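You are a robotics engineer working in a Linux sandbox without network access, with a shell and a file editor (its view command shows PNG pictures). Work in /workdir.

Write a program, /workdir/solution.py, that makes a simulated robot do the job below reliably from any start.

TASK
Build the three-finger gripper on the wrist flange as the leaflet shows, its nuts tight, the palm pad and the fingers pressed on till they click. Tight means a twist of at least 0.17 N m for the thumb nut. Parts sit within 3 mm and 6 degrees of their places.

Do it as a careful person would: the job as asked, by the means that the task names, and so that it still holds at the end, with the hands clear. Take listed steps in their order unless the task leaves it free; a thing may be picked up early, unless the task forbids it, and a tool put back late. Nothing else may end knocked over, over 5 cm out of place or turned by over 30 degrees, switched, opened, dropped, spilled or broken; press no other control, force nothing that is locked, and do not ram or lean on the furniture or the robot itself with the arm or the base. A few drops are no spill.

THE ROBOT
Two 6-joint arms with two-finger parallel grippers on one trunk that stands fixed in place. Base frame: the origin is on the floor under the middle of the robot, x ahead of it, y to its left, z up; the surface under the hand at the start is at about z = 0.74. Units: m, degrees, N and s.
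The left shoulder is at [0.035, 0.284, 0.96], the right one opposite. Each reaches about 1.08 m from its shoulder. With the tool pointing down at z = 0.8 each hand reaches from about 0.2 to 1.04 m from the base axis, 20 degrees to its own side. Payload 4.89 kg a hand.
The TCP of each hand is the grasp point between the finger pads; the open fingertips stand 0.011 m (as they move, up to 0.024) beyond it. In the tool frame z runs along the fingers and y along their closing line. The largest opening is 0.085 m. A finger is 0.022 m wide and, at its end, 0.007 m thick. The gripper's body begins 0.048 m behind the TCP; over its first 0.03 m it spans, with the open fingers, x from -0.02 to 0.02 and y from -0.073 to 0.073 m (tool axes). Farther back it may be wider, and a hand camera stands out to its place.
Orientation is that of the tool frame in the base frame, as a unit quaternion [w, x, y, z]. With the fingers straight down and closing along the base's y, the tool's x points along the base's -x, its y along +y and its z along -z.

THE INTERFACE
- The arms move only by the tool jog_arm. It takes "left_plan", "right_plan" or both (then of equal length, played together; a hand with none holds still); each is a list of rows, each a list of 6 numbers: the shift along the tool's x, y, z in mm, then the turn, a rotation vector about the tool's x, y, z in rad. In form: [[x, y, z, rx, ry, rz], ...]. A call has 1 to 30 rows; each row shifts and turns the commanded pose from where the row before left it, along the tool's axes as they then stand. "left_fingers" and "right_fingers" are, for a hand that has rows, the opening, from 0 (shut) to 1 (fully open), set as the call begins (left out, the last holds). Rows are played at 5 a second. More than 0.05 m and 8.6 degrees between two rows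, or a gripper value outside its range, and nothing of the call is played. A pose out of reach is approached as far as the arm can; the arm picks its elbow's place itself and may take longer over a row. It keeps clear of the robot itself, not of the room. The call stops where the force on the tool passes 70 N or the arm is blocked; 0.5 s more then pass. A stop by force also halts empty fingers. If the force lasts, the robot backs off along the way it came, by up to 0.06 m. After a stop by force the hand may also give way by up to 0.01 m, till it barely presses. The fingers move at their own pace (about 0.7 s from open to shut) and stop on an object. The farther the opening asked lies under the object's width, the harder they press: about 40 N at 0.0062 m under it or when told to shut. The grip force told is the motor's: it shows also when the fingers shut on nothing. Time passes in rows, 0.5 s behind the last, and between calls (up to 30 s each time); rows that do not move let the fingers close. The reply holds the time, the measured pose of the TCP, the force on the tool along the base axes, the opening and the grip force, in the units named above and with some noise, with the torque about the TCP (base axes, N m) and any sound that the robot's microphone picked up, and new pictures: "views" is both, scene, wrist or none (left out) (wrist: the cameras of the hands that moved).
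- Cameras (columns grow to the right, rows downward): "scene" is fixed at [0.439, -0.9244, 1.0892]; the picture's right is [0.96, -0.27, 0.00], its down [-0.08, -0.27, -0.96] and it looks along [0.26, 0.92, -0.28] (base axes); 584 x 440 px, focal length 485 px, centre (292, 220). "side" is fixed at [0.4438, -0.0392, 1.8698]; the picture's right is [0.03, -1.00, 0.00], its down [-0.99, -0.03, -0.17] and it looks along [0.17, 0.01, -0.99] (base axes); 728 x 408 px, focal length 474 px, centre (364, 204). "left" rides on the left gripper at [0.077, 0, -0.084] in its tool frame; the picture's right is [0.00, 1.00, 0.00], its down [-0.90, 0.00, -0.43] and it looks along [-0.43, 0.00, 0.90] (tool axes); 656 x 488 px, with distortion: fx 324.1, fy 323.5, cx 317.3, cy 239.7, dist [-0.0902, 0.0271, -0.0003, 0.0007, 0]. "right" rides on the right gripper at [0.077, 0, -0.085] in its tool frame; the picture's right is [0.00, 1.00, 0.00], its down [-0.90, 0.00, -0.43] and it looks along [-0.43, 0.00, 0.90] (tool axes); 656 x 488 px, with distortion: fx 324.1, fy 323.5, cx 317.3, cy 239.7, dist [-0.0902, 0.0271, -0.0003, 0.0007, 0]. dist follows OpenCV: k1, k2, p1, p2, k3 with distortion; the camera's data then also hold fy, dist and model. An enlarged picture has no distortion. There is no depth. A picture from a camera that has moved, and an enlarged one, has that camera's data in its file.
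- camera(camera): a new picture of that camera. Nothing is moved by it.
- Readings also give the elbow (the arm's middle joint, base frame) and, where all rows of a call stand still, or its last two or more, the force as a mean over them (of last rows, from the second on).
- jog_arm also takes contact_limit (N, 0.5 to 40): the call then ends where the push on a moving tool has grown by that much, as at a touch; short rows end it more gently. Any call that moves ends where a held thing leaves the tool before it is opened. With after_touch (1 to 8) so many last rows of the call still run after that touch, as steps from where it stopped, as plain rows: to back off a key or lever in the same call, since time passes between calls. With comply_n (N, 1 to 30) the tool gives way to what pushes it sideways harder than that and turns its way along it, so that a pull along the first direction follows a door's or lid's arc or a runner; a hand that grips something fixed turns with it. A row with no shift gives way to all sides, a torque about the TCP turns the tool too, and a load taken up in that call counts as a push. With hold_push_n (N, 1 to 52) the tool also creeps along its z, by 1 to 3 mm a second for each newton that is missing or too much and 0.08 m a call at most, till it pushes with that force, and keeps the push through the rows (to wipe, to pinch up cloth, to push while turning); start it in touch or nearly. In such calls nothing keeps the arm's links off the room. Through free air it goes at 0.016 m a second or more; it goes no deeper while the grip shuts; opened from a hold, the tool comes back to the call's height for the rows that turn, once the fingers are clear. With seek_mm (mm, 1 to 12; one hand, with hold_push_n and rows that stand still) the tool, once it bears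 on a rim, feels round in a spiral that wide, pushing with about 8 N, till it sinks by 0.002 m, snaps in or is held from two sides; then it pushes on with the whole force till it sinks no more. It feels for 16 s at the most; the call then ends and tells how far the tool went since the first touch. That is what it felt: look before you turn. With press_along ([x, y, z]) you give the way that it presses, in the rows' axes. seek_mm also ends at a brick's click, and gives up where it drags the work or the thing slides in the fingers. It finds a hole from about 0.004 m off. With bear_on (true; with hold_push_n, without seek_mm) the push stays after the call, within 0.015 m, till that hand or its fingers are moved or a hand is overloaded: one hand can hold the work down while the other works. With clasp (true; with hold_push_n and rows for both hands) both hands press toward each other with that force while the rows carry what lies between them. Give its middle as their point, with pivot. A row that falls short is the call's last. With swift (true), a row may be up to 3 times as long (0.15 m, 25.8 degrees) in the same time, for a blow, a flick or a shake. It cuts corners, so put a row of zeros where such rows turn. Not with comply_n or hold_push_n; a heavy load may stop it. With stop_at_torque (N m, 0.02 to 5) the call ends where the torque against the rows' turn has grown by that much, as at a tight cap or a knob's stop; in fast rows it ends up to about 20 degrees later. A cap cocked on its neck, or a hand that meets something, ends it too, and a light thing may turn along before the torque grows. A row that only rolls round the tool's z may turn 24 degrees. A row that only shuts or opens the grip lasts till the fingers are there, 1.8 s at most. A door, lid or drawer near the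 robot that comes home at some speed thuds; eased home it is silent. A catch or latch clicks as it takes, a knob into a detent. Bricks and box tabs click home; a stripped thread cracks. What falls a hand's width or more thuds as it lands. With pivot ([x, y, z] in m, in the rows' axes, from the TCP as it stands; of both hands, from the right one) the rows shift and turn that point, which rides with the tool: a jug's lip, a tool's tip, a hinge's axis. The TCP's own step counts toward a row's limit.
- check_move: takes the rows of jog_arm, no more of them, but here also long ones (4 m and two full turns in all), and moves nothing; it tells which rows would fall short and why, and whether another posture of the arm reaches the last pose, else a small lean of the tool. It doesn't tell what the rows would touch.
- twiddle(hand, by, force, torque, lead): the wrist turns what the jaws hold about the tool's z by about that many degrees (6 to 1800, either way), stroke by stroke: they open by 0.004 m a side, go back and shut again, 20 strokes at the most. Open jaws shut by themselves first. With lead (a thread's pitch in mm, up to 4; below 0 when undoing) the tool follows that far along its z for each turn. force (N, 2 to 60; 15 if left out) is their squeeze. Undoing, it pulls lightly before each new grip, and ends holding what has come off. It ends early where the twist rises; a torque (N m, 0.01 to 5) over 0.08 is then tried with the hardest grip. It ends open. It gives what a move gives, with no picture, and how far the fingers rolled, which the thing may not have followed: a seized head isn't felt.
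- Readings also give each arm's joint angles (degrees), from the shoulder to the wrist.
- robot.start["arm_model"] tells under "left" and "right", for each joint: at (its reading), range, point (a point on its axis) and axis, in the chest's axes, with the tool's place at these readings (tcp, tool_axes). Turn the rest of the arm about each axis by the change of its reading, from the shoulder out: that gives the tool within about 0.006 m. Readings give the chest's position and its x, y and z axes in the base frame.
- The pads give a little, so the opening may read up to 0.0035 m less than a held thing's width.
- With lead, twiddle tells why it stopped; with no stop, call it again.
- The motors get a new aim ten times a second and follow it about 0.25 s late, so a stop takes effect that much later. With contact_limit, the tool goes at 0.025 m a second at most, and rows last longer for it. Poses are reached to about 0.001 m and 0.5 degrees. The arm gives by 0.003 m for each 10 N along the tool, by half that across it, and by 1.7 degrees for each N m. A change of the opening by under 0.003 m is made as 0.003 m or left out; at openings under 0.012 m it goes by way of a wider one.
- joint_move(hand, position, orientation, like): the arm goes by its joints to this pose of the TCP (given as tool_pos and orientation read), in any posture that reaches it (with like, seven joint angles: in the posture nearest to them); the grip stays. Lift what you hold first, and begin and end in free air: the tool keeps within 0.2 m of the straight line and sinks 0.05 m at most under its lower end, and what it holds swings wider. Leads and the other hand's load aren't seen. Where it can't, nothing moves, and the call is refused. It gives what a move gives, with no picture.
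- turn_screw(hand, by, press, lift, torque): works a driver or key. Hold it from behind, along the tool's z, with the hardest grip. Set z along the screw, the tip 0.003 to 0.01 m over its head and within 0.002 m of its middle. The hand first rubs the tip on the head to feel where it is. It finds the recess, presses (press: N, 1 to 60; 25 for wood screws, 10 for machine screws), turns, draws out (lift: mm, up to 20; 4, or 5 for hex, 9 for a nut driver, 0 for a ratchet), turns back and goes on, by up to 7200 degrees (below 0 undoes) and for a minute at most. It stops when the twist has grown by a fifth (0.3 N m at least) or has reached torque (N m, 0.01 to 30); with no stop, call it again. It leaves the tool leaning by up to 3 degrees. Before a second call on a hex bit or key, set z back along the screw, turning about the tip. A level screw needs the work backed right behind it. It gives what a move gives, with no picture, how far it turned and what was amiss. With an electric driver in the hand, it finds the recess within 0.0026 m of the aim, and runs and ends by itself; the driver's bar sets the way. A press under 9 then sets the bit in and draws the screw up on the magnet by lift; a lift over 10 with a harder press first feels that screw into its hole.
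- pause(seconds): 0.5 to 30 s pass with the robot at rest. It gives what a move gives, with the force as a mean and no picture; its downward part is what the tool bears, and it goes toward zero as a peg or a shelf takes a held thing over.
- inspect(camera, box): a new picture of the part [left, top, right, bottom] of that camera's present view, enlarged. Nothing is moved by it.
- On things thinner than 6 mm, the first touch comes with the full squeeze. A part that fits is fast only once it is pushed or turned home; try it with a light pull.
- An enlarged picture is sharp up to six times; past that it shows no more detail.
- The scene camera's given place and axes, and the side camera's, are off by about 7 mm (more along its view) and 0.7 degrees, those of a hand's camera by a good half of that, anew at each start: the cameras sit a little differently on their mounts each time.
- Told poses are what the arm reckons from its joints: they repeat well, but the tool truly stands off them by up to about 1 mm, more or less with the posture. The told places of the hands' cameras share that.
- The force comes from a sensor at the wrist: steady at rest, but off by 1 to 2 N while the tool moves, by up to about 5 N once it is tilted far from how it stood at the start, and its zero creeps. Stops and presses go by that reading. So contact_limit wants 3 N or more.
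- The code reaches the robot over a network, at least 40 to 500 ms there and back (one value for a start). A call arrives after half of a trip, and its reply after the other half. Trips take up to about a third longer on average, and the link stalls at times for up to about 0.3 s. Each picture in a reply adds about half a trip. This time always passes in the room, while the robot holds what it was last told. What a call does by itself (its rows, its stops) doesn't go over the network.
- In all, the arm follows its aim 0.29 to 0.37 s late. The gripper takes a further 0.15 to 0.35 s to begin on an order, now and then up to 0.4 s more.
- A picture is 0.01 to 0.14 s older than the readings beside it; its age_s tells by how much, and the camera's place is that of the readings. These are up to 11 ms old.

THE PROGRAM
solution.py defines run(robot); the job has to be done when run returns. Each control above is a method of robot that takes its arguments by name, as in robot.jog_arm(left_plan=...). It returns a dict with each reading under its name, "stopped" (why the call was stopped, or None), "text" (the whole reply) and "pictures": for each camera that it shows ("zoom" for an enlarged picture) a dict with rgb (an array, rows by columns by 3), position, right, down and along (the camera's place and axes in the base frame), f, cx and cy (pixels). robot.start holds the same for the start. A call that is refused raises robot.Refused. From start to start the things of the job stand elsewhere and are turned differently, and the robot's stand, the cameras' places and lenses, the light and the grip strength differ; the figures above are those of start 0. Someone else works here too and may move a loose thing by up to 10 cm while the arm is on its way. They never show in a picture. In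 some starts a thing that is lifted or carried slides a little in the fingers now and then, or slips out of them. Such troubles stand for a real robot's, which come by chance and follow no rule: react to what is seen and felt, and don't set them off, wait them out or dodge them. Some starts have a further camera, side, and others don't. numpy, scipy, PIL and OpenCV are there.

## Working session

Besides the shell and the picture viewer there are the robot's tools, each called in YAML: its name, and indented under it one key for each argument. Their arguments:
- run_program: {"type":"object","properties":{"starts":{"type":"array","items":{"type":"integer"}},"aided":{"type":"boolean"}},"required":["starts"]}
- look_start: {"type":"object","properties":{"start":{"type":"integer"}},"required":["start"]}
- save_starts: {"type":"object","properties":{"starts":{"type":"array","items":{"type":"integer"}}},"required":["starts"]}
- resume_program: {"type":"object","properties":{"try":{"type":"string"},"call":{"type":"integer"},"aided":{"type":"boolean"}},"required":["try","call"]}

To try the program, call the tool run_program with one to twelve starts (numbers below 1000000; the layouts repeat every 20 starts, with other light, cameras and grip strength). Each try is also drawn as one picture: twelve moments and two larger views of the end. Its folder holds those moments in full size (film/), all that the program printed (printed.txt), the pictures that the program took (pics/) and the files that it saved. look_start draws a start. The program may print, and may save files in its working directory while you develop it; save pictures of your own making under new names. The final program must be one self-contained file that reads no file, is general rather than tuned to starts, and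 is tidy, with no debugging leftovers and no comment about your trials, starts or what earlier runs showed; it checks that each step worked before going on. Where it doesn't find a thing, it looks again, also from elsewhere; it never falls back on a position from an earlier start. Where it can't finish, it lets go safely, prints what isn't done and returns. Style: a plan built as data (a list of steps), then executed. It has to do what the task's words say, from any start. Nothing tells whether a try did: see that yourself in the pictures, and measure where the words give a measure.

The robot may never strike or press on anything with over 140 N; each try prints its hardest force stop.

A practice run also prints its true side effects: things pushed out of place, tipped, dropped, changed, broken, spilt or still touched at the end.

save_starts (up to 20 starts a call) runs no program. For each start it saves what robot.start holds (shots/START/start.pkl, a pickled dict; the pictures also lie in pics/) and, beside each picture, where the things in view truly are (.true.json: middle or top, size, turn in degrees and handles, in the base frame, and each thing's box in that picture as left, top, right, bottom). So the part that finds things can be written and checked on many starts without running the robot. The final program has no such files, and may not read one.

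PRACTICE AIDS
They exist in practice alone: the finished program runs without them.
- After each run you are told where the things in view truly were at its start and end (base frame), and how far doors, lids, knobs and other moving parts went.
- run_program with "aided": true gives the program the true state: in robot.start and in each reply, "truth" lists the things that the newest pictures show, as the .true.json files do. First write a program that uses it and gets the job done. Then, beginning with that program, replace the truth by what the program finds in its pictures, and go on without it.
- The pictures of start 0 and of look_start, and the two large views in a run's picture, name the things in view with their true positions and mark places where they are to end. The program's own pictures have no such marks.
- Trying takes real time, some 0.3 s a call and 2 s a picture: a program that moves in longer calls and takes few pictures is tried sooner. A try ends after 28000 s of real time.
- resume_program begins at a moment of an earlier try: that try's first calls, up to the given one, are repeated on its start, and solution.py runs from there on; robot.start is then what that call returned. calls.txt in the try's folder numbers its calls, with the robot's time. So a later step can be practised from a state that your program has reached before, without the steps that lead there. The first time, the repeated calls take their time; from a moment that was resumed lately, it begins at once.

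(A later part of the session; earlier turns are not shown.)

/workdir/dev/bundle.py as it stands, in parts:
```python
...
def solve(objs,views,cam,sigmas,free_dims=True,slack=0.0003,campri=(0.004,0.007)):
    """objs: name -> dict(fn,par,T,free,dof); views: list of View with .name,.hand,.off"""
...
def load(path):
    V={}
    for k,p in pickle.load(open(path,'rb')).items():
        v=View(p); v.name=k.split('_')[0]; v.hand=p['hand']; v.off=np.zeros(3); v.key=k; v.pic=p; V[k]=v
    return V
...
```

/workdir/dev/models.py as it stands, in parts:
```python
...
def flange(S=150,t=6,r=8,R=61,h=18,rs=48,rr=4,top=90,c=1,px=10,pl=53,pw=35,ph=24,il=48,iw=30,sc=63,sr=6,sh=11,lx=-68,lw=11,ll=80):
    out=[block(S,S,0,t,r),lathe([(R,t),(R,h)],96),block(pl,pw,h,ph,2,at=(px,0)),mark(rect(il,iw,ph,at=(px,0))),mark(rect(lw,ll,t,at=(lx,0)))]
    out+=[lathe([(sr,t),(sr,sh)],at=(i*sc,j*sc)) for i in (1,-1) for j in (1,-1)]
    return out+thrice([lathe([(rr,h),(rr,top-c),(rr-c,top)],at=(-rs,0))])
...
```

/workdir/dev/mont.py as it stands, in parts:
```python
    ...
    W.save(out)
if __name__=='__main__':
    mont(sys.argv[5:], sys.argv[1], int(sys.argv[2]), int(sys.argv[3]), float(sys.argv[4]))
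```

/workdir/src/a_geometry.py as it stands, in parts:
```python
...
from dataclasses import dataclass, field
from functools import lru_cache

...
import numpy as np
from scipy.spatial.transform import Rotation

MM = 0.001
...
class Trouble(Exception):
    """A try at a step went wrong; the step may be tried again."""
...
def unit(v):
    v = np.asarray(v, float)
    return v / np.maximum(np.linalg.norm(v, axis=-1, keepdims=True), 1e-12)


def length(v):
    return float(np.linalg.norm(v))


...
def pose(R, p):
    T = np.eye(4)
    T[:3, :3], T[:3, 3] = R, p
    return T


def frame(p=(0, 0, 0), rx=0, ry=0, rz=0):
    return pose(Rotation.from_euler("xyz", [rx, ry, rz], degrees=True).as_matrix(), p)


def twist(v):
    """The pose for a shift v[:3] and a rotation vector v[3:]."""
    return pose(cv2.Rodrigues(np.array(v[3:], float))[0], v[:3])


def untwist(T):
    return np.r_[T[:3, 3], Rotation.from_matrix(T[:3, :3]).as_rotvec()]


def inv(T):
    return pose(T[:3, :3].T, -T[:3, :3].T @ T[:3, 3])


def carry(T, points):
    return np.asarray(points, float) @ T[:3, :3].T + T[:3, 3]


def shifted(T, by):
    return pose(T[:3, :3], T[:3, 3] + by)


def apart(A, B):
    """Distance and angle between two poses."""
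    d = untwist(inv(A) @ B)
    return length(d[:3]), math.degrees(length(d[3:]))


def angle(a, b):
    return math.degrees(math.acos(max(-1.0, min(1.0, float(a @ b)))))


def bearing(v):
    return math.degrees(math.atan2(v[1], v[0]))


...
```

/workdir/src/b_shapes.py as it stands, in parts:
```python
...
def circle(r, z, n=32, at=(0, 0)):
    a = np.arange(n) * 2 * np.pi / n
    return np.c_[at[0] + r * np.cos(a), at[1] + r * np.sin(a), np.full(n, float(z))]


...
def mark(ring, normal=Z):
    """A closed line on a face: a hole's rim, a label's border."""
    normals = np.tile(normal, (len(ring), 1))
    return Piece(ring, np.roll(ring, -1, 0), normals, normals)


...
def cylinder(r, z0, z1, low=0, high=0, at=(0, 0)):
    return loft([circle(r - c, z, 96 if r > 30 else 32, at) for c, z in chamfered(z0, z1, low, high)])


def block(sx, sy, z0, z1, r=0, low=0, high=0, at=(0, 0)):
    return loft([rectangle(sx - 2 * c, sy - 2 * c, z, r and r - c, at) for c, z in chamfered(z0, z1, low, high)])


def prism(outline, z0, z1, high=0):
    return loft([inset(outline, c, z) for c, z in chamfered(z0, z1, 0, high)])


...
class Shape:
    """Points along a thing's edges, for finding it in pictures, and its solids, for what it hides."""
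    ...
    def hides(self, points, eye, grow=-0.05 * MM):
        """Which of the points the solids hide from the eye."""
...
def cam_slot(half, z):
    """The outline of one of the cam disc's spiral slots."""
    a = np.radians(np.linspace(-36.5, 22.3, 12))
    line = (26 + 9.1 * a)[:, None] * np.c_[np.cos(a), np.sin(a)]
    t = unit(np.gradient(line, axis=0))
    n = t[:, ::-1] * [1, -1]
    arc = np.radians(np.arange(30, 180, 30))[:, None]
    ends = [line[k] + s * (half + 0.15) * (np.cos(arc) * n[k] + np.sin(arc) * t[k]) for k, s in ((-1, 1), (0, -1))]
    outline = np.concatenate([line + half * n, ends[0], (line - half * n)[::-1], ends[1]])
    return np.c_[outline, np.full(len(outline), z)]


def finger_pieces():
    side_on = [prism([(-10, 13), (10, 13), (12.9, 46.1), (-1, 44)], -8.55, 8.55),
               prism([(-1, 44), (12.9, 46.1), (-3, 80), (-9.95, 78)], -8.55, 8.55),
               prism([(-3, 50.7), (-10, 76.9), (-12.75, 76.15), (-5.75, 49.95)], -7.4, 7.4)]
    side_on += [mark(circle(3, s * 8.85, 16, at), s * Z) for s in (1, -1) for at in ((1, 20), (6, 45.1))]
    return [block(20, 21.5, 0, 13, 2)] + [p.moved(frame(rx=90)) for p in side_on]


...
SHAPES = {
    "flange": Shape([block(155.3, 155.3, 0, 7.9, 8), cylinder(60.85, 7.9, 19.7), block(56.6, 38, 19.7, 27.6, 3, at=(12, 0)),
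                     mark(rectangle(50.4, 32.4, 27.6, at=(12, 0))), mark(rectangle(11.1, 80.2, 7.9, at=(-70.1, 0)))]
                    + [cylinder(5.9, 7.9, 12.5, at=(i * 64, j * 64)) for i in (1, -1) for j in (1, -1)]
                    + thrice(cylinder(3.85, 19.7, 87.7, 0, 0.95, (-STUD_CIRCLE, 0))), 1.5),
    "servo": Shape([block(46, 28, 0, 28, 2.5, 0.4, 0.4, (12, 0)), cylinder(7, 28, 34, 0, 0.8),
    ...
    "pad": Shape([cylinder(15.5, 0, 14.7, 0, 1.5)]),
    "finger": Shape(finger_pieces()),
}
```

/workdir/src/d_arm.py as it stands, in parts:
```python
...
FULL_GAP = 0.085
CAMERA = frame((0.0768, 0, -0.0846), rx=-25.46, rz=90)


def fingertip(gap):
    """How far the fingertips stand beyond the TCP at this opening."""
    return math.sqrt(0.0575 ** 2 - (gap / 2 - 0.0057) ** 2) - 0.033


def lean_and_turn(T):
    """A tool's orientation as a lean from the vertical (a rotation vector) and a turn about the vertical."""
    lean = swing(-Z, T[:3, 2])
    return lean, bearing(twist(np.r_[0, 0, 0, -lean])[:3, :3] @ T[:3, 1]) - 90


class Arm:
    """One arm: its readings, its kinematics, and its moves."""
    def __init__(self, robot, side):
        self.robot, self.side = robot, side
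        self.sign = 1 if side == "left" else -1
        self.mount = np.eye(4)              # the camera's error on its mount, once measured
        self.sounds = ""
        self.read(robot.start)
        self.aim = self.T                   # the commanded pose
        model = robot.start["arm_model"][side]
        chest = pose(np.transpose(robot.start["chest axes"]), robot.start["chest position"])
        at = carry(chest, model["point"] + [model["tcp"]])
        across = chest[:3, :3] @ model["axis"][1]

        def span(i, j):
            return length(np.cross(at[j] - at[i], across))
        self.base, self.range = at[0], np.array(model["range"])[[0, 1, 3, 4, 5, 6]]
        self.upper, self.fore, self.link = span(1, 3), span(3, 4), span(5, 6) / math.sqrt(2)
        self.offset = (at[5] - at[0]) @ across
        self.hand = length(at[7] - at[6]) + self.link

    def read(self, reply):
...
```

View /tmp/a.png

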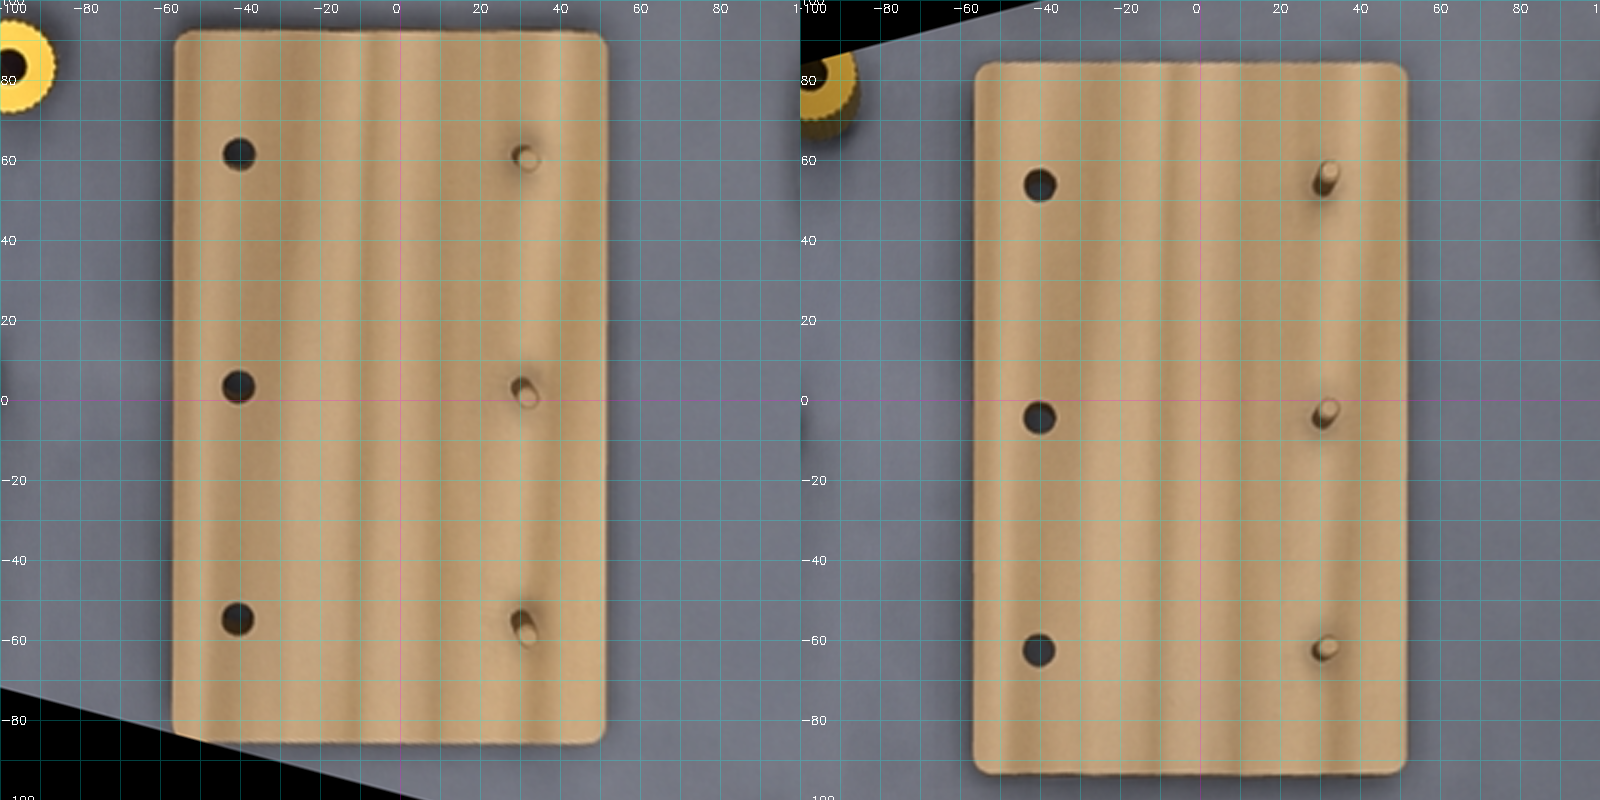

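```bash
cd /workdir && python3 - <<'E'
import re
s=open('src/b_shapes.py').read()
s=s.replace('''    "finger": Shape(finger_pieces()),
}
''','''    "finger": Shape(finger_pieces()),
    "rack": Shape([block(110, 180, 0, 8, 5)] + [mark(circle(4.1, 8, 16, (-38, y))) for y in (-58, 0, 58)]
                  + [cylinder(2.6, 8, 19, at=(33, y)) for y in (-58, 0, 58)], 2),
    "leaflet": Shape([prism([(0, 0), (240, 0), (146, 262)], -210, 210).moved(frame(rx=90))], 4),
}


def fingertip(gap):
    """How far the fingertips stand beyond the TCP at this opening."""
    return math.sqrt(0.0575 ** 2 - (gap / 2 - 0.0057) ** 2) - 0.033


@lru_cache(maxsize=None)
def hand_boxes(gap_mm):
    """The robot's hand as boxes (middle, half size) in the tool frame, in mm: first the jaws, then the rest."""
    g, tip = gap_mm / 2, fingertip(gap_mm * MM) / MM
    jaw = [(-11, 11, g, g + 7.5, tip - 38, tip), (-11, 11, g + 7, g + 14.5, tip - 38, tip - 5),
           (-14, 14, g, g + 24, tip - 50, tip - 27), (-14, 14, g, g + 32, tip - 62, tip - 40),
           (-20, 20, max(g - 12, 0), g + 16, -50, tip - 38), (-14, 14, 0, max(g + 34, 64), -95, tip - 58)]
    spans = jaw + [(a, b, -d, -c, e, f) for a, b, c, d, e, f in jaw]
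    spans += [(-21, 21, -43, 43, -100, -48), (-39, 39, -43, 43, -160, -78), (30, 100, -17, 17, -125, -80)]
    spans = np.reshape(spans, (-1, 3, 2))
    return spans.mean(2), (spans[..., 1] - spans[..., 0]) / 2


@lru_cache(maxsize=None)
def jaws_shape(gap_mm):
    return Shape([block(2 * h[0], 2 * h[1], c[2] - h[2], c[2] + h[2], at=c[:2]) for c, h in zip(*hand_boxes(gap_mm))][:12], 20)


@dataclass(eq=False)
class Thing:
    """A thing in the room and its pose."""
    kind: str
    T: np.ndarray
    score: float = 0.0

    @property
    def shape(self):
        return SHAPES[self.kind]

    @property
    def middle(self):
        return carry(self.T, self.shape.middle)

    def cloud(self):
        return carry(self.T, self.shape.cloud())


def resting(kind, rx=0, ry=0):
    """A pose in which the thing lies on a level top, with its middle over the origin."""
    shape, T = SHAPES[kind], frame(rx=rx, ry=ry)
    return shifted(T, -np.r_[carry(T, shape.middle)[:2], carry(T, shape.corners)[:, 2].min()])


BENCH = 0.74
PERIOD = {"sleeve": 0, "nut": 0, "pad": 0, "guide": 120, "cam": 120, "cover": 120}     # turns that change nothing
RESTS = {kind: [resting(kind, *turn) for turn in turns] for kind, turns in {
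    "flange": [(0,)], "rack": [(0,)], "guide": [(0,)], "cam": [(0,)], "cover": [(0,)],
    "servo": [(0,), (90,), (-90,), (0, 90), (0, -90)],
    "sleeve": [(0,), (90,)], "nut": [(0,), (180,), (90,)], "pad": [(0,), (90,)],
    "slider": [(34.6,), (-34.6,), (0, 9.4), (90,), (-90,), (0, 90), (0, -90)],
    "finger": [(91.8,), (-91.8,), (0,)]}.items()}
''')
open('src/b_shapes.py','w').write(s)
s=open('src/d_arm.py').read()
a=s.index('def fingertip'); b=s.index('def lean_and_turn')
s=s[:a]+s[b:]
s=s.replace('''CAMERA = frame((0.0768, 0, -0.0846), rx=-25.46, rz=90)
''','')
s=s.replace('''        self.mount = np.eye(4)              # the camera's error on its mount, once measured
        self.sounds = ""
''','')
s=s.replace('''        self.aim = self.T                   # the commanded pose
''','''        self.aim = self.T                   # the commanded pose
        self.camera = inv(self.T) @ camera_pose(robot.start["pictures"][side])
''')
open('src/d_arm.py','w').write(s)
E
cat > src/c_vision.py <<'E'


# --------------------------------------------------------------------------------------------------------- vision

def camera_pose(picture):
    return pose(Rotation.from_matrix(np.c_[picture["right"], picture["down"], picture["along"]]).as_matrix(),
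                picture["position"])


def direction_field(image):
    """For each pixel, the direction across its edge as (cos, sin) of the doubled angle; short where there is none."""
    gx, gy = (cv2.Sobel(image, cv2.CV_32F, *d, scale=1 / 8) for d in ((1, 0), (0, 1)))
    xx, yy, xy = ((a * b).sum(2) for a, b in ((gx, gx), (gy, gy), (gx, gy)))
    return np.dstack([xx - yy, 2 * xy]) / (xx + yy + 0.25 ** 2)[..., None]


def doubled(normals):
    return np.c_[normals[:, 0] ** 2 - normals[:, 1] ** 2, 2 * normals[:, 0] * normals[:, 1]]


def sample(image, uv):
    uv = uv.astype(np.float32)
    return cv2.remap(image, uv[..., 0], uv[..., 1], cv2.INTER_LINEAR, borderMode=cv2.BORDER_REPLICATE)


class View:
    """An enlarged picture from a hand's camera."""

    def __init__(self, picture, arm):
        self.arm, self.tool, self.jaws = arm, arm.T, jaws_shape(round(arm.gap / MM))
        self.rgb, self.f, self.centre = picture["rgb"], picture["f"], np.array([picture["cx"], picture["cy"]]) - 0.5
        self.image = cv2.GaussianBlur(np.sqrt(self.rgb.astype(np.float32) + 4), (0, 0), 0.8)
        self.size = np.array(self.rgb.shape[1::-1])

    @property
    def T(self):
        return self.tool @ self.arm.camera

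    @cached_property
    def field(self):
        return direction_field(self.image)

    @cached_property
    def tints(self):
        """Redness, yellowness and lightness of each pixel, against the bench's grey."""
        r, g, b = np.moveaxis(2 * np.log(self.image), 2, 0)
        tints = np.dstack([r - g, g - b, (r + g + b) / 3])
        grey = tints[(abs(tints[..., :2]).max(2) < 0.35) & (tints[..., 2] > math.log(45))]
        return tints - np.median(grey if len(grey) else tints[0], 0)

    def pixels(self, points):
        local = carry(inv(self.T), points)
        return self.centre + self.f * local[..., :2] / np.maximum(local[..., 2:], MM)

    def covers(self, points, margin=4):
        uv = self.pixels(points)
        return ((uv > margin) & (uv < self.size - 1 - margin)).all(-1)

    def on_level(self, uv, z):
        """Where the rays through these pixels meet a level plane."""
        rays = np.c_[(uv - self.centre) / self.f, np.ones(len(uv))] @ self.T[:3, :3].T
        return self.T[:3, 3] + rays * (z - self.T[2, 3]) / np.minimum(rays[:, 2:], -0.3)

    def pixel_size(self, point):
        return carry(inv(self.T), point)[2] / self.f

    def hidden(self, points, things):
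        """Which of the points lie outside the picture, or behind the jaws or one of the things."""
        eye = self.T[:3, 3]
        hidden = ~self.covers(points)
        for shape, T, grow in [(self.jaws, self.tool, 0.7 * MM)] + [(t.shape, t.T, 0.1 * MM) for t in things]:
            rel = carry(T, shape.middle) - points
            k = np.flatnonzero(~hidden & (np.linalg.norm(np.cross(rel, unit(eye - points)), axis=1) < shape.radius + MM))
            if len(k):
                hidden[k] = shape.hides(carry(inv(T), points[k]), carry(inv(T), eye), grow)
        return hidden

    def edges_of(self, things, others=(), most=600):
        """The things' edge points that should show here, their tangents, and what share of the edges that is."""
        points, tangents, total = [], [], 0
        for thing in things:
            k = thing.shape.seen(carry(inv(thing.T), self.T[:3, 3]), most)
            p = carry(thing.T, thing.shape.points[k])
            show = ~self.hidden(p, [t for t in [*things, *others] if t is not thing])
            points.append(p[show])
            tangents.append(thing.shape.tangents[k[show]] @ thing.T[:3, :3].T)
            total += len(k)
        return np.concatenate(points), np.concatenate(tangents), sum(map(len, points)) / max(total, 1)

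    def across(self, points, tangents):
        """The points' pixels and the directions across their edges."""
        uv = self.pixels(points)
        return uv, unit(self.pixels(points + 1e-4 * tangents) - uv)[:, ::-1] * [-1, 1]

    def match(self, points, tangents, blur):
        """For each edge point: pixels to the picture's edge, how sure that is, and pixels gained for a shift of it."""
        uv, normals = self.across(points, tangents)
        steps = np.arange(-int(3 * blur) - 4, int(3 * blur) + 5)
        lines = uv[:, None] + steps[:, None] * normals[:, None]
        profile = sum(sample(self.image, lines + side * normals[:, None, ::-1] * [1, -1]) for side in (-2, 0, 2)) / 3
        slope = np.linalg.norm(profile[:, 2:] - profile[:, :-2], axis=2) / 2
        before, at, after = slope[:, :-2], slope[:, 1:-1], slope[:, 2:]
        peak = (at > before) & (at >= after) & (at > 0.05)
        offset = steps[2:-2] + peak * (before - after) / 2 / np.minimum(before - 2 * at + after, -1e-6)
        weight = peak * at ** 2 / (at ** 2 + 0.15 ** 2) * np.exp(-0.5 * (offset / blur) ** 2)
        depth = carry(inv(self.T), points)[:, 2:]
        gain = np.c_[self.f * normals, -np.sum(normals * (uv - self.centre), 1)] / depth @ self.T[:3, :3].T
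        return (weight * offset).sum(1) / (weight.sum(1) + 1e-9), weight.max(1), gain


def fit(views, things, spread, reach, others=(), axes=None, most=600):
    """Moves the things as one till their edges lie on the pictures'. Returns the move and a score from 0 to 1.

    spread tells how far they are likely to be off along (mm) and about (degrees) the axes; reach is the search width.
    """
    middle = things[0].middle
    axes = pose(np.eye(3) if axes is None else axes[:3, :3], middle)
    prior = np.diag((np.array(spread) * np.repeat([MM, math.radians(1)], 3)) ** -2.0)
    views = [v for v in views if v.covers(middle, -things[0].shape.radius / v.pixel_size(middle))]
    move, score = np.eye(4), 0.0
    for widths in (reach * np.array([1, 1, 0.7, 0.5, 0.35]), reach * np.array([0.25, 0.17, 0.1, 0.05, 0, 0])):
        moved = [Thing(t.kind, move @ t.T) for t in things]
        edges = [(v, *v.edges_of(moved, [t for t in others if t not in things], most)[:2]) for v in views]
        edges = [(v, carry(inv(move), p), t @ move[:3, :3]) for v, p, t in edges if len(p) > 12]
        if not edges:
            return np.eye(4), 0.0
        for width in widths:
            H, b, sure = prior.copy(), -prior @ untwist(inv(axes) @ move @ axes), []
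            for view, points, tangents in edges:
                size = view.pixel_size(middle)
                blur, points = max(width / size, 1, 0.15 * MM / size), carry(move, points)
                offset, weight, gain = view.match(points, tangents @ move[:3, :3].T, blur)
                J = np.c_[gain @ axes[:3, :3], np.cross(points - middle, gain) @ axes[:3, :3]]
                sure.append(weight)
                weight = weight / (weight + 0.3) / blur ** 2 * min(0.3, 60 / len(points))
                H, b = H + J.T @ (J * weight[:, None]), b + J.T @ (weight * offset)
            move, score = axes @ twist(np.linalg.solve(H, b)) @ inv(axes) @ move, np.concatenate(sure).mean()
    return move, score


def refitted(views, thing, spread, reach, others=(), axes=None, most=600):
    move, score = fit(views, [thing], spread, reach, others, axes, most)
    return Thing(thing.kind, move @ thing.T, score)


def calibrate(arm, views, flange):
    """Finds the camera's true place on the hand from views of the flange; returns the flange as this arm sees it."""
    for reach in (6 * MM, 1.5 * MM):
        fits = [(v, refitted([v], flange, (10, 10, 10, 2, 2, 2), reach, most=1500)) for v in views]
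        best = max(seen.score for _, seen in fits)
        fits = [(v.tool, inv(v.T) @ seen.T) for v, seen in fits if seen.score > 0.75 * best]
        if best < 0.35 or len(fits) < 4:
            raise Trouble("the flange does not show well enough to calibrate the camera")
        disc = frame((0, 0, 20 * MM))

        def errors(x):
            camera, T = arm.camera @ twist(x[:6]), flange.T @ twist(x[6:])
            off = [untwist(inv(T @ disc) @ tool @ camera @ seen @ disc) / [4e-4, 4e-4, 4e-4, 3e-3, 3e-3, 2e-3]
                   for tool, seen in fits]
            return np.r_[np.ravel(off), x[:6] / 0.01, T[2, :2] / 2e-3, (T[2, 3] - BENCH) / 1e-3]
        x = least_squares(errors, np.zeros(12), loss="soft_l1", x_scale=1e-3).x
        arm.camera, flange = arm.camera @ twist(x[:6]), Thing("flange", flange.T @ twist(x[6:]), best)
    return flange


def turns_of(kind, rest, step):
    period = PERIOD.get(kind, 360) if abs(rest[2, 2]) > 0.99 else 360
    return np.arange(0, period or 1, step)


@lru_cache(maxsize=None)
def stencils(kind, which):
    """A resting thing's edges from above at each turn, as kernels; with their height and the size of their cells."""
    shape, rest = SHAPES[kind], RESTS[kind][which]
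    k = shape.seen(carry(inv(rest), 2 * Z))
    points, tangents = carry(rest, shape.points[k]), shape.tangents[k] @ rest[:3, :3].T
    heights = points[:, 2]
    height = max(heights, key=lambda z: np.sum(abs(heights - z) < 3 * MM) + z)
    keep = (abs(heights - height) < 12 * MM) & (abs(tangents[:, 2]) < 0.8)
    cell = max(1.2 * MM, shape.radius / 28)
    n, kernels = int(shape.radius / cell) + 2, []
    for turn in turns_of(kind, rest, max(6, math.degrees(2.5 * cell / shape.radius))):
        R, kernel = frame(rz=turn)[:3, :3], np.zeros((2 * n + 1, 2 * n + 1, 2), np.float32)
        i, j = np.round(points[keep] @ R[:2].T / cell).astype(int).T + n
        np.add.at(kernel, (j, i), -doubled(unit(tangents[keep] @ R[:2].T)) / keep.sum())
        kernels.append(kernel)
    return height, cell, kernels


def likely_places(view, kind, rests):
    """The places on the bench where this view has the outline and colour of such a thing, with their scores."""
    places = []
    for which in rests:
        height, cell, kernels = stencils(kind, which)
        corners = view.on_level(view.size * np.array([[0, 0], [0, 1], [1, 0], [1, 1]]), BENCH + height)
        x, y = (np.arange(corners[:, i].min(), corners[:, i].max(), cell) for i in (0, 1))
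        grid = np.dstack([*np.meshgrid(x, y), np.full((len(y), len(x)), BENCH + height)])
        uv, soften = view.pixels(grid), 0.5 * cell / view.pixel_size(grid.mean((0, 1)))
        field = direction_field(sample(cv2.GaussianBlur(view.image, (0, 0), soften), uv)) * view.covers(grid)[..., None]
        field = field.astype(np.float32)
        score = np.max([sum(cv2.filter2D(field[..., c], -1, k[..., c]) for c in (0, 1)) for k in kernels], 0)
        n = len(kernels[0]) // 4 * 2 + 1
        coloured = sample(COLOURS[kind](*np.moveaxis(view.tints, 2, 0)).astype(np.float32), uv)
        score *= np.minimum(cv2.blur(coloured, (n, n)) / 0.2, 1)
        peaks = (score == cv2.dilate(score, np.ones((n, n)))) & (score > 0.15) & view.covers(grid, 10)
        places += [(s, p * [1, 1, 0] + BENCH * Z, view) for s, p in zip(score[peaks], grid[peaks])]
    return places


def likely_poses(view, kind, place, rests, count):
    """The ways of lying near this place that best explain the view."""
    shape, size, found = SHAPES[kind], view.pixel_size(place), []
    cell = max(0.8 * MM, shape.radius / 50)
    field = cv2.GaussianBlur(view.field, (0, 0), cell / size)
    shifts = np.reshape(np.meshgrid(*[np.arange(-9, 10) * cell / size] * 2), (2, -1)).T
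    for rest in (RESTS[kind][which] for which in rests):
        for turn in turns_of(kind, rest, max(5, math.degrees(3.5 * cell / shape.radius))):
            T = frame(place, rz=turn) @ rest
            k = shape.seen(carry(inv(T), view.T[:3, 3]), 160)
            uv, normals = view.across(carry(T, shape.points[k]), shape.tangents[k] @ T[:3, :3].T)
            scores = np.sum(sample(field, uv + shifts[:, None]) * doubled(normals), 2).mean(1)
            middle = carry(T, shape.middle)
            to = view.on_level(view.pixels(middle) + shifts[[scores.argmax()]], middle[2])[0]
            found.append(Thing(kind, shifted(T, to - middle), scores.max()))
    found, picked = sorted(found, key=lambda t: -t.score), []
    for thing in found:
        if len(picked) < count and all(apart(thing.T, t.T)[1] > 20 for t in picked):
            picked.append(thing)
    return picked


COLOURS = {
    "flange": lambda red, yellow, light: light > 0.15,
    "cover": lambda red, yellow, light: light > 0.1,
    "finger": lambda red, yellow, light: (light > 0.2) & (abs(red) < 0.3) & (abs(yellow) < 0.3),
    "sleeve": lambda red, yellow, light: (abs(red) < 0.3) & (abs(yellow) < 0.3),
    "servo": lambda red, yellow, light: light < -0.25,
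    "pad": lambda red, yellow, light: light < -0.2,
    "guide": lambda red, yellow, light: (red < -0.2) & (yellow < -0.2),
    "slider": lambda red, yellow, light: (red > 0.45) & (yellow < 0.45),
    "cam": lambda red, yellow, light: yellow > 0.55,
    "nut": lambda red, yellow, light: yellow > 0.55,
    "rack": lambda red, yellow, light: (red > 0.1) & (yellow > 0.15),
}
E
python3 - <<'E'
s=open('/workdir/src/a_geometry.py').read()
s=s.replace('import lru_cache','import cached_property, lru_cache').replace('from scipy.spatial.transform','from scipy.optimize import least_squares\nfrom scipy.spatial.transform')
open('/workdir/src/a_geometry.py','w').write(s)
E
cat > dev/util.py <<'E'
import sys,pickle,glob,json,time,os
sys.path.insert(0,'/workdir/dev')
os.system('cat /workdir/src/*.py > /workdir/dev/lib.py') if not os.environ.get('NOBUILD') else None
from lib import *
import lib
np.set_printoptions(precision=2,suppress=True,linewidth=200)
NAMES={'servo motor':'servo','spacer sleeve':'sleeve','guide plate':'guide','cam disc':'cam','finger slider':'slider','cover plate':'cover','thumb nut':'nut','palm pad':'pad','gripper finger':'finger'}
class FakeRobot:
    def __init__(s,k): s.start=pickle.load(open(f'/workdir/shots/{k}/start.pkl','rb'))
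def survey(k):
    r=FakeRobot(k); A={s:Arm(r,s) for s in ('left','right')}; V=[]
    for p in pickle.load(open(glob.glob(f'/workdir/runs/0[01][019]_start{k}/survey.pkl')[0],'rb')):
        a=A[p['hand']]; a.T=p['tool']; V.append(View(p,a))
    return A,V
def truth(k):
    out={}
    for f in glob.glob(f'/workdir/shots/{k}/pics/*.true.json'):
        for t in json.load(open(f))['things']:
            if t['name'] in NAMES: out[tuple(t['centre'])]=t
    return list(out.values())
def overlay(v,things,zoom=1,others=(),col=(0,255,0)):
    im=cv2.resize(v.rgb,None,fx=zoom,fy=zoom,interpolation=cv2.INTER_CUBIC).copy()
    if things:
        for u in (v.pixels(v.edges_of(things,others,3000)[0])+.5)*zoom-.5:
            cv2.circle(im,(int(round(u[0]*16)),int(round(u[1]*16))),10,col,-1,cv2.LINE_AA,4)
    return im
def crop(v,things,size=300,others=(),pad=1.3,draw=True):
    t=things[0]; r=t.shape.radius*pad/v.pixel_size(t.middle); z=size/2/r; c=v.pixels(t.middle)
    im=cv2.warpAffine(v.rgb,np.array([[z,0,size/2-z*c[0]],[0,z,size/2-z*c[1]]]),(size,size),flags=cv2.INTER_CUBIC)
    if draw:
      for u in (v.pixels(v.edges_of(things,others,3000)[0])-c)*z+size/2:
        cv2.circle(im,(int(round(u[0]*16)),int(round(u[1]*16))),9,(0,255,0),-1,cv2.LINE_AA,4)
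    return im
def label(im,s): cv2.putText(im,s,(3,14),0,.45,(255,255,0),1,cv2.LINE_AA); return im
def show(ims,cols,out='/tmp/a.png',scale=1):
    h=max(i.shape[0] for i in ims); w=max(i.shape[1] for i in ims)
    W=np.zeros((h*((len(ims)+cols-1)//cols),w*cols,3),np.uint8)
    for k,i in enumerate(ims): W[k//cols*h:k//cols*h+i.shape[0],k%cols*w:k%cols*w+i.shape[1]]=i
    if scale!=1: W=cv2.resize(W,None,fx=scale,fy=scale,interpolation=cv2.INTER_AREA)
    cv2.imwrite(out,W[...,::-1])
def P6(T): return np.r_[T[:3,3]*1000,Rotation.from_matrix(T[:3,:3]).as_euler('xyz',degrees=True)].round(1)
E
cat > /tmp/s.py <<'E'
import sys; sys.path.insert(0,'/workdir/dev')
from util import *
ims=[]; out={}
for k in range(20):
    A,V=survey(k); t0=time.time()
    for side,a in A.items():
        W=[v for v in V if v.arm is a]
        pl=sorted([p for v in W for p in likely_places(v,'flange',[0])],key=lambda p:-p[0])
        best=None
        for s,p,v in pl[:3]:
            for t in likely_poses(v,'flange',p,[0],4):
                t=refitted([v],t,(10,10,8,.5,.5,5),3*MM); t.score*=min(1,v.edges_of([t])[2]/0.7)
                if best is None or t.score>best[0].score: best=(t,v)
        print(k,side,np.array([p[0] for p in pl[:4]]),P6(best[0].T),round(best[0].score,2),round(time.time()-t0,1))
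        out[k,side]=best[0].T
        if side=='right': ims.append(crop(best[1],[best[0]],380,pad=1.0))
show(ims,5); pickle.dump(out,open('/tmp/flanges.pkl','wb'))
E
python3 /tmp/s.py
```

```text
0 left [0.73 0.45 0.29 0.27] [725.4 -11.5 739.4   0.   -0.2   0.1] 0.8 1.5
0 right [0.69 0.5  0.35 0.27] [726.9 -10.7 731.2  -0.   -0.1  -0.1] 0.83 2.9
1 left [0.65 0.28 0.26 0.23] [679.3 -14.5 743.4  -0.   -0.2  -0.1] 0.84 1.4
1 right [0.72 0.36 0.35 0.31] [671.3 -10.7 740.3  -0.1  -0.1  -0.1] 0.82 2.9
2 left [0.67 0.33 0.28 0.26] [676.8  89.9 743.1   0.1   0.2   0.3] 0.84 1.4
2 right [0.39 0.33 0.33 0.32] [670.8  87.4 737.7   0.1  -0.1   0.6] 0.7 2.9
3 left [0.72 0.34 0.28 0.27] [626.   86.1 742.4  -0.4  -0.2  -0.4] 0.88 1.4
3 right [0.34 0.28 0.27 0.26] [ 940.8  -52.2  736.3   -0.2   -0.  -179.1] 0.35 2.9
4 left [0.25 0.25 0.23 0.23] [ 573.8 -112.4  741.7   -0.     0.    -0.1] 0.54 1.4
4 right [0.6  0.5  0.36 0.33] [ 571.7 -113.5  737.8   -0.     0.2   -0.1] 0.89 2.8
5 left [0.66 0.33 0.31 0.25] [621.4 -11.2 747.4  -0.1   0.1  -0.5] 0.86 1.4
5 right [0.74 0.35 0.33 0.3 ] [622.9  -7.1 741.2   0.2   0.1   0.1] 0.86 2.8
6 left [0.68 0.31 0.31 0.28] [622.8  -5.8 741.7   0.1  -0.3   0.4] 0.86 1.4
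6 right [0.72 0.41 0.4  0.29] [620.3  -6.4 740.6   0.1   0.4   0. ] 0.86 2.8
7 left [0.77 0.52 0.25 0.24] [718.3  41.7 738.6   0.   -0.1  -0.2] 0.74 1.4
7 right [0.65 0.41 0.39 0.39] [723.2  40.5 735.7   0.    0.1  -0.2] 0.83 2.8
8 left [0.52 0.29 0.23 0.21] [619.6 -54.3 751.   -0.    0.1  -0.4] 0.84 1.4
8 right [0.81 0.34 0.33 0.29] [627.8 -65.7 737.1  -0.3   0.2   0.3] 0.89 2.8
9 left [0.64 0.55 0.28 0.27] [726.1  92.9 745.9   0.   -0.2   0. ] 0.81 1.4
9 right [0.43 0.32 0.3  0.27] [724.7  90.9 748.3   0.2   0.   -0.2] 0.73 2.8
10 left [0.56 0.51 0.33 0.29] [573.8  95.6 732.5   0.4   0.5  -0.1] 0.84 1.4
10 right [0.38 0.36 0.33 0.25] [574.7  89.1 740.7   0.    0.2  -0.1] 0.71 2.9
11 left [0.51 0.29 0.29 0.23] [624.5 -60.  734.1   0.1   0.3  -0.6] 0.84 1.4
11 right [0.68 0.35 0.3  0.28] [625.  -61.7 742.6   0.2   0.1  -0.3] 0.85 2.8
12 left [0.69 0.31 0.24 0.24] [623.7  -4.2 744.    0.4   0.   -0.1] 0.85 1.4
12 right [0.65 0.31 0.3  0.3 ] [630.3  -7.3 729.5   0.3  -0.1   0.1] 0.86 2.9
13 left [0.58 0.53 0.28 0.27] [724.6  33.4 741.1  -0.1  -0.1  -0. ] 0.82 1.4
13 right [0.52 0.42 0.32 0.3 ] [729.2  43.  739.1   0.1  -0.1   0.1] 0.83 2.8
14 left [0.51 0.39 0.26 0.23] [775.8 -63.6 742.8   0.   -0.2  -0.3] 0.73 1.4
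14 right [0.64 0.54 0.38 0.33] [775.5 -56.8 739.6   0.1  -0.2  -0.1] 0.86 2.8
15 left [0.71 0.31 0.26 0.23] [672.8 -10.2 739.6  -0.1   0.1   0.3] 0.8 1.4
15 right [0.73 0.36 0.35 0.3 ] [678.8  -8.4 741.4  -0.1  -0.3  -0.7] 0.87 2.8
16 left [0.59 0.52 0.29 0.21] [779.7  47.4 735.3  -0.1  -0.1   0.1] 0.87 1.4
16 right [0.5  0.47 0.38 0.25] [773.6  40.6 743.3   0.    0.1  -0.1] 0.75 2.8
17 left [0.74 0.54 0.33 0.26] [723.7  37.4 735.9  -0.   -0.1   0.3] 0.74 1.4
17 right [0.63 0.41 0.33 0.29] [727.6  36.7 739.7  -0.2  -0.   -0.3] 0.8 2.8
18 left [0.7  0.3  0.24 0.21] [674.1  36.9 739.6  -0.1   0.2   0. ] 0.88 1.4
18 right [0.59 0.34 0.33 0.32] [673.6  37.5 736.4  -0.3   0.1  -0. ] 0.85 2.8
19 left [0.81 0.36 0.33 0.33] [625.4  93.2 741.7  -0.1  -0.2  -0.1] 0.88 1.5
19 right [0.34 0.29 0.28 0.24] [ 930.8    7.6  736.3   -0.1   -0.1 -175.7] 0.34 2.9
```

```bash
cd /workdir && cat >> src/c_vision.py <<'E'
LYING = (4, 4, 1.5, 4, 4, 6)        # how far a thing on the bench may be off its first guess (mm, degrees)


def colour_share(view, thing, others):
    """How much of the thing's outline in the view has its colour."""
    points = thing.cloud()
    points = points[~view.hidden(points, [t for t in others if t is not thing])]
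    if len(points) < 20:
        return 0.0
    return COLOURS[thing.kind](*sample(view.tints, view.pixels(points)[None])[0].T).mean()


def find(views, kind, count, known, rests=None):
    """Up to count things of this kind in the views, apart from the known ones; the surest first."""
    rests = range(len(RESTS[kind])) if rests is None else rests
    radius, found, tried = SHAPES[kind].radius, [], []
    for _, place, view in sorted((p for v in views for p in likely_places(v, kind, rests)), key=lambda p: -p[0]):
        if len(tried) >= 2 * count + 5 or view.hidden(place[None] + 8 * MM * Z, known + found)[0] \
                or sum(length(place - p) < radius / 2 for p in tried) >= 2:
            continue
        tried.append(place)
        guesses = [refitted([view], t, LYING, 3 * MM, known, most=300) for t in likely_poses(view, kind, place, rests, 4)]
        guesses = sorted(guesses, key=lambda t: -t.score)[:2]
        thing = max((refitted(views, t, LYING, 4 * MM, known, most=300) for t in guesses), key=lambda t: t.score)
        thing.colour = colour_share(view, thing, known)
        if thing.score > 0.3: found.append(thing)
    return sorted(found, key=lambda t: -t.score)
E
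cat > dev/det.py <<'E'
import sys; sys.path.insert(0,'/workdir/dev')
from util import *
FL=pickle.load(open('/tmp/flanges.pkl','rb'))
def prepared(k):
    A,V=survey(k); Ts=[FL[k,s] for s in A if abs(bearing(FL[k,s][:3,0]))<10]
    p=np.mean([T[:3,3] for T in Ts],0); p[2]=BENCH; F=Thing('flange',frame(p))
    for s,a in A.items():
        v=max([v for v in V if v.arm is a],key=lambda v:v.edges_of([F])[2])
        t=refitted([v],F,(10,10,10,.01,.01,.01),8*MM)
        a.camera=shifted(a.camera,v.tool[:3,:3].T@(F.middle-t.middle))
    return A,V,F
if __name__=='__main__':
  for k in map(int,sys.argv[1:]):
    A,V,F=prepared(k); known=[F]; tr=truth(k); t0=time.time()
    for kind,n in [('rack',1),('guide',1),('cover',1),('cam',1),('servo',1),('finger',3),('slider',3),('pad',1),('nut',3),('sleeve',3)]:
        rests={'finger':[0,1],'slider':[0,1,2,3,4]}.get(kind,[0])
        f=find(V,kind,n,known,rests); out=[]
        for t in f:
            d=min([(length(np.array(a['centre'])-t.middle)*1000,abs(a['tilt']-angle(t.T[:3,2],Z))) for a in tr if NAMES[a['name']]==kind],default=(99,0))
            out.append(f'{t.score:.2f}/{t.colour:.2f}:{d[0]:.0f},{d[1]:.0f}' )
        print(k,kind,' '.join(out[:n]),'|',' '.join(out[n:n+2]),f'{time.time()-t0:.0f}s',P6(f[0].T) if kind=='rack' else '')
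        known+=f[:n]
E
python3 dev/det.py 0 1
```

```text
0 rack 0.57/0.99:99,0 | 0.53/0.34:99,0 3s [ 650.4 -247.5  742.5    0.8   -3.4    0.1]
0 guide 0.71/0.89:2,0 | 0.71/0.90:2,0 5s 
0 cover 0.78/0.76:2,1 | 0.33/0.26:702,3 0.32/0.67:214,2 7s 
0 cam 0.70/0.87:2,1 |  10s 
0 servo 0.76/0.65:2,0 | 0.38/0.24:107,12 0.36/0.84:219,5 19s 
0 finger 0.78/0.53:3,0 0.67/0.50:198,1 0.53/0.35:63,0 | 0.51/0.68:4,1 0.44/0.50:615,9 31s 
0 slider 0.78/0.94:2,1 0.78/0.97:2,1 0.75/0.98:2,1 | 0.36/0.76:9,1 0.36/0.76:9,1 75s 
0 pad 0.75/1.00:2,3 | 0.40/0.54:321,7 0.35/0.36:268,7 76s 
0 nut 0.81/0.78:2,1 0.75/0.80:2,1 0.69/0.90:2,9 | 0.45/0.66:551,9 0.33/0.15:534,8 77s 
0 sleeve 0.75/1.00:2,1 0.72/1.00:2,1 0.68/1.00:1,7 | 0.49/0.86:317,7 0.44/0.88:475,19 78s 
1 rack 0.48/0.84:99,0 | 0.41/0.46:99,0 2s [ 600.6 -249.7  745.5    0.7    1.2    0. ]
1 guide 0.72/0.90:3,1 |  4s 
1 cover 0.73/0.71:3,0 | 0.33/0.49:216,4 6s 
1 cam 0.74/0.93:3,1 | 0.35/0.20:413,8 8s 
1 servo 0.81/0.77:3,1 | 0.35/0.32:212,8 0.32/0.66:233,15 16s 
1 finger 0.69/0.57:4,1 0.69/0.59:338,6 0.64/0.59:4,2 | 0.46/0.21:757,2 0.44/0.61:187,4 28s 
1 slider 0.73/0.93:3,1 0.70/0.92:3,1 0.70/0.95:4,1 | 0.48/0.17:267,21 0.48/0.13:269,19 71s 
1 pad 0.68/1.00:4,3 | 0.44/1.00:605,14 0.39/0.66:405,2 72s 
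1 nut 0.78/0.70:4,7 0.71/0.84:4,7 0.67/0.77:3,1 | 0.40/0.80:406,1 0.33/0.75:552,10 73s 
1 sleeve 0.77/1.00:2,0 0.68/1.00:2,0 0.64/0.99:2,3 | 0.48/0.84:143,12 0.43/0.25:135,22 74s 
```

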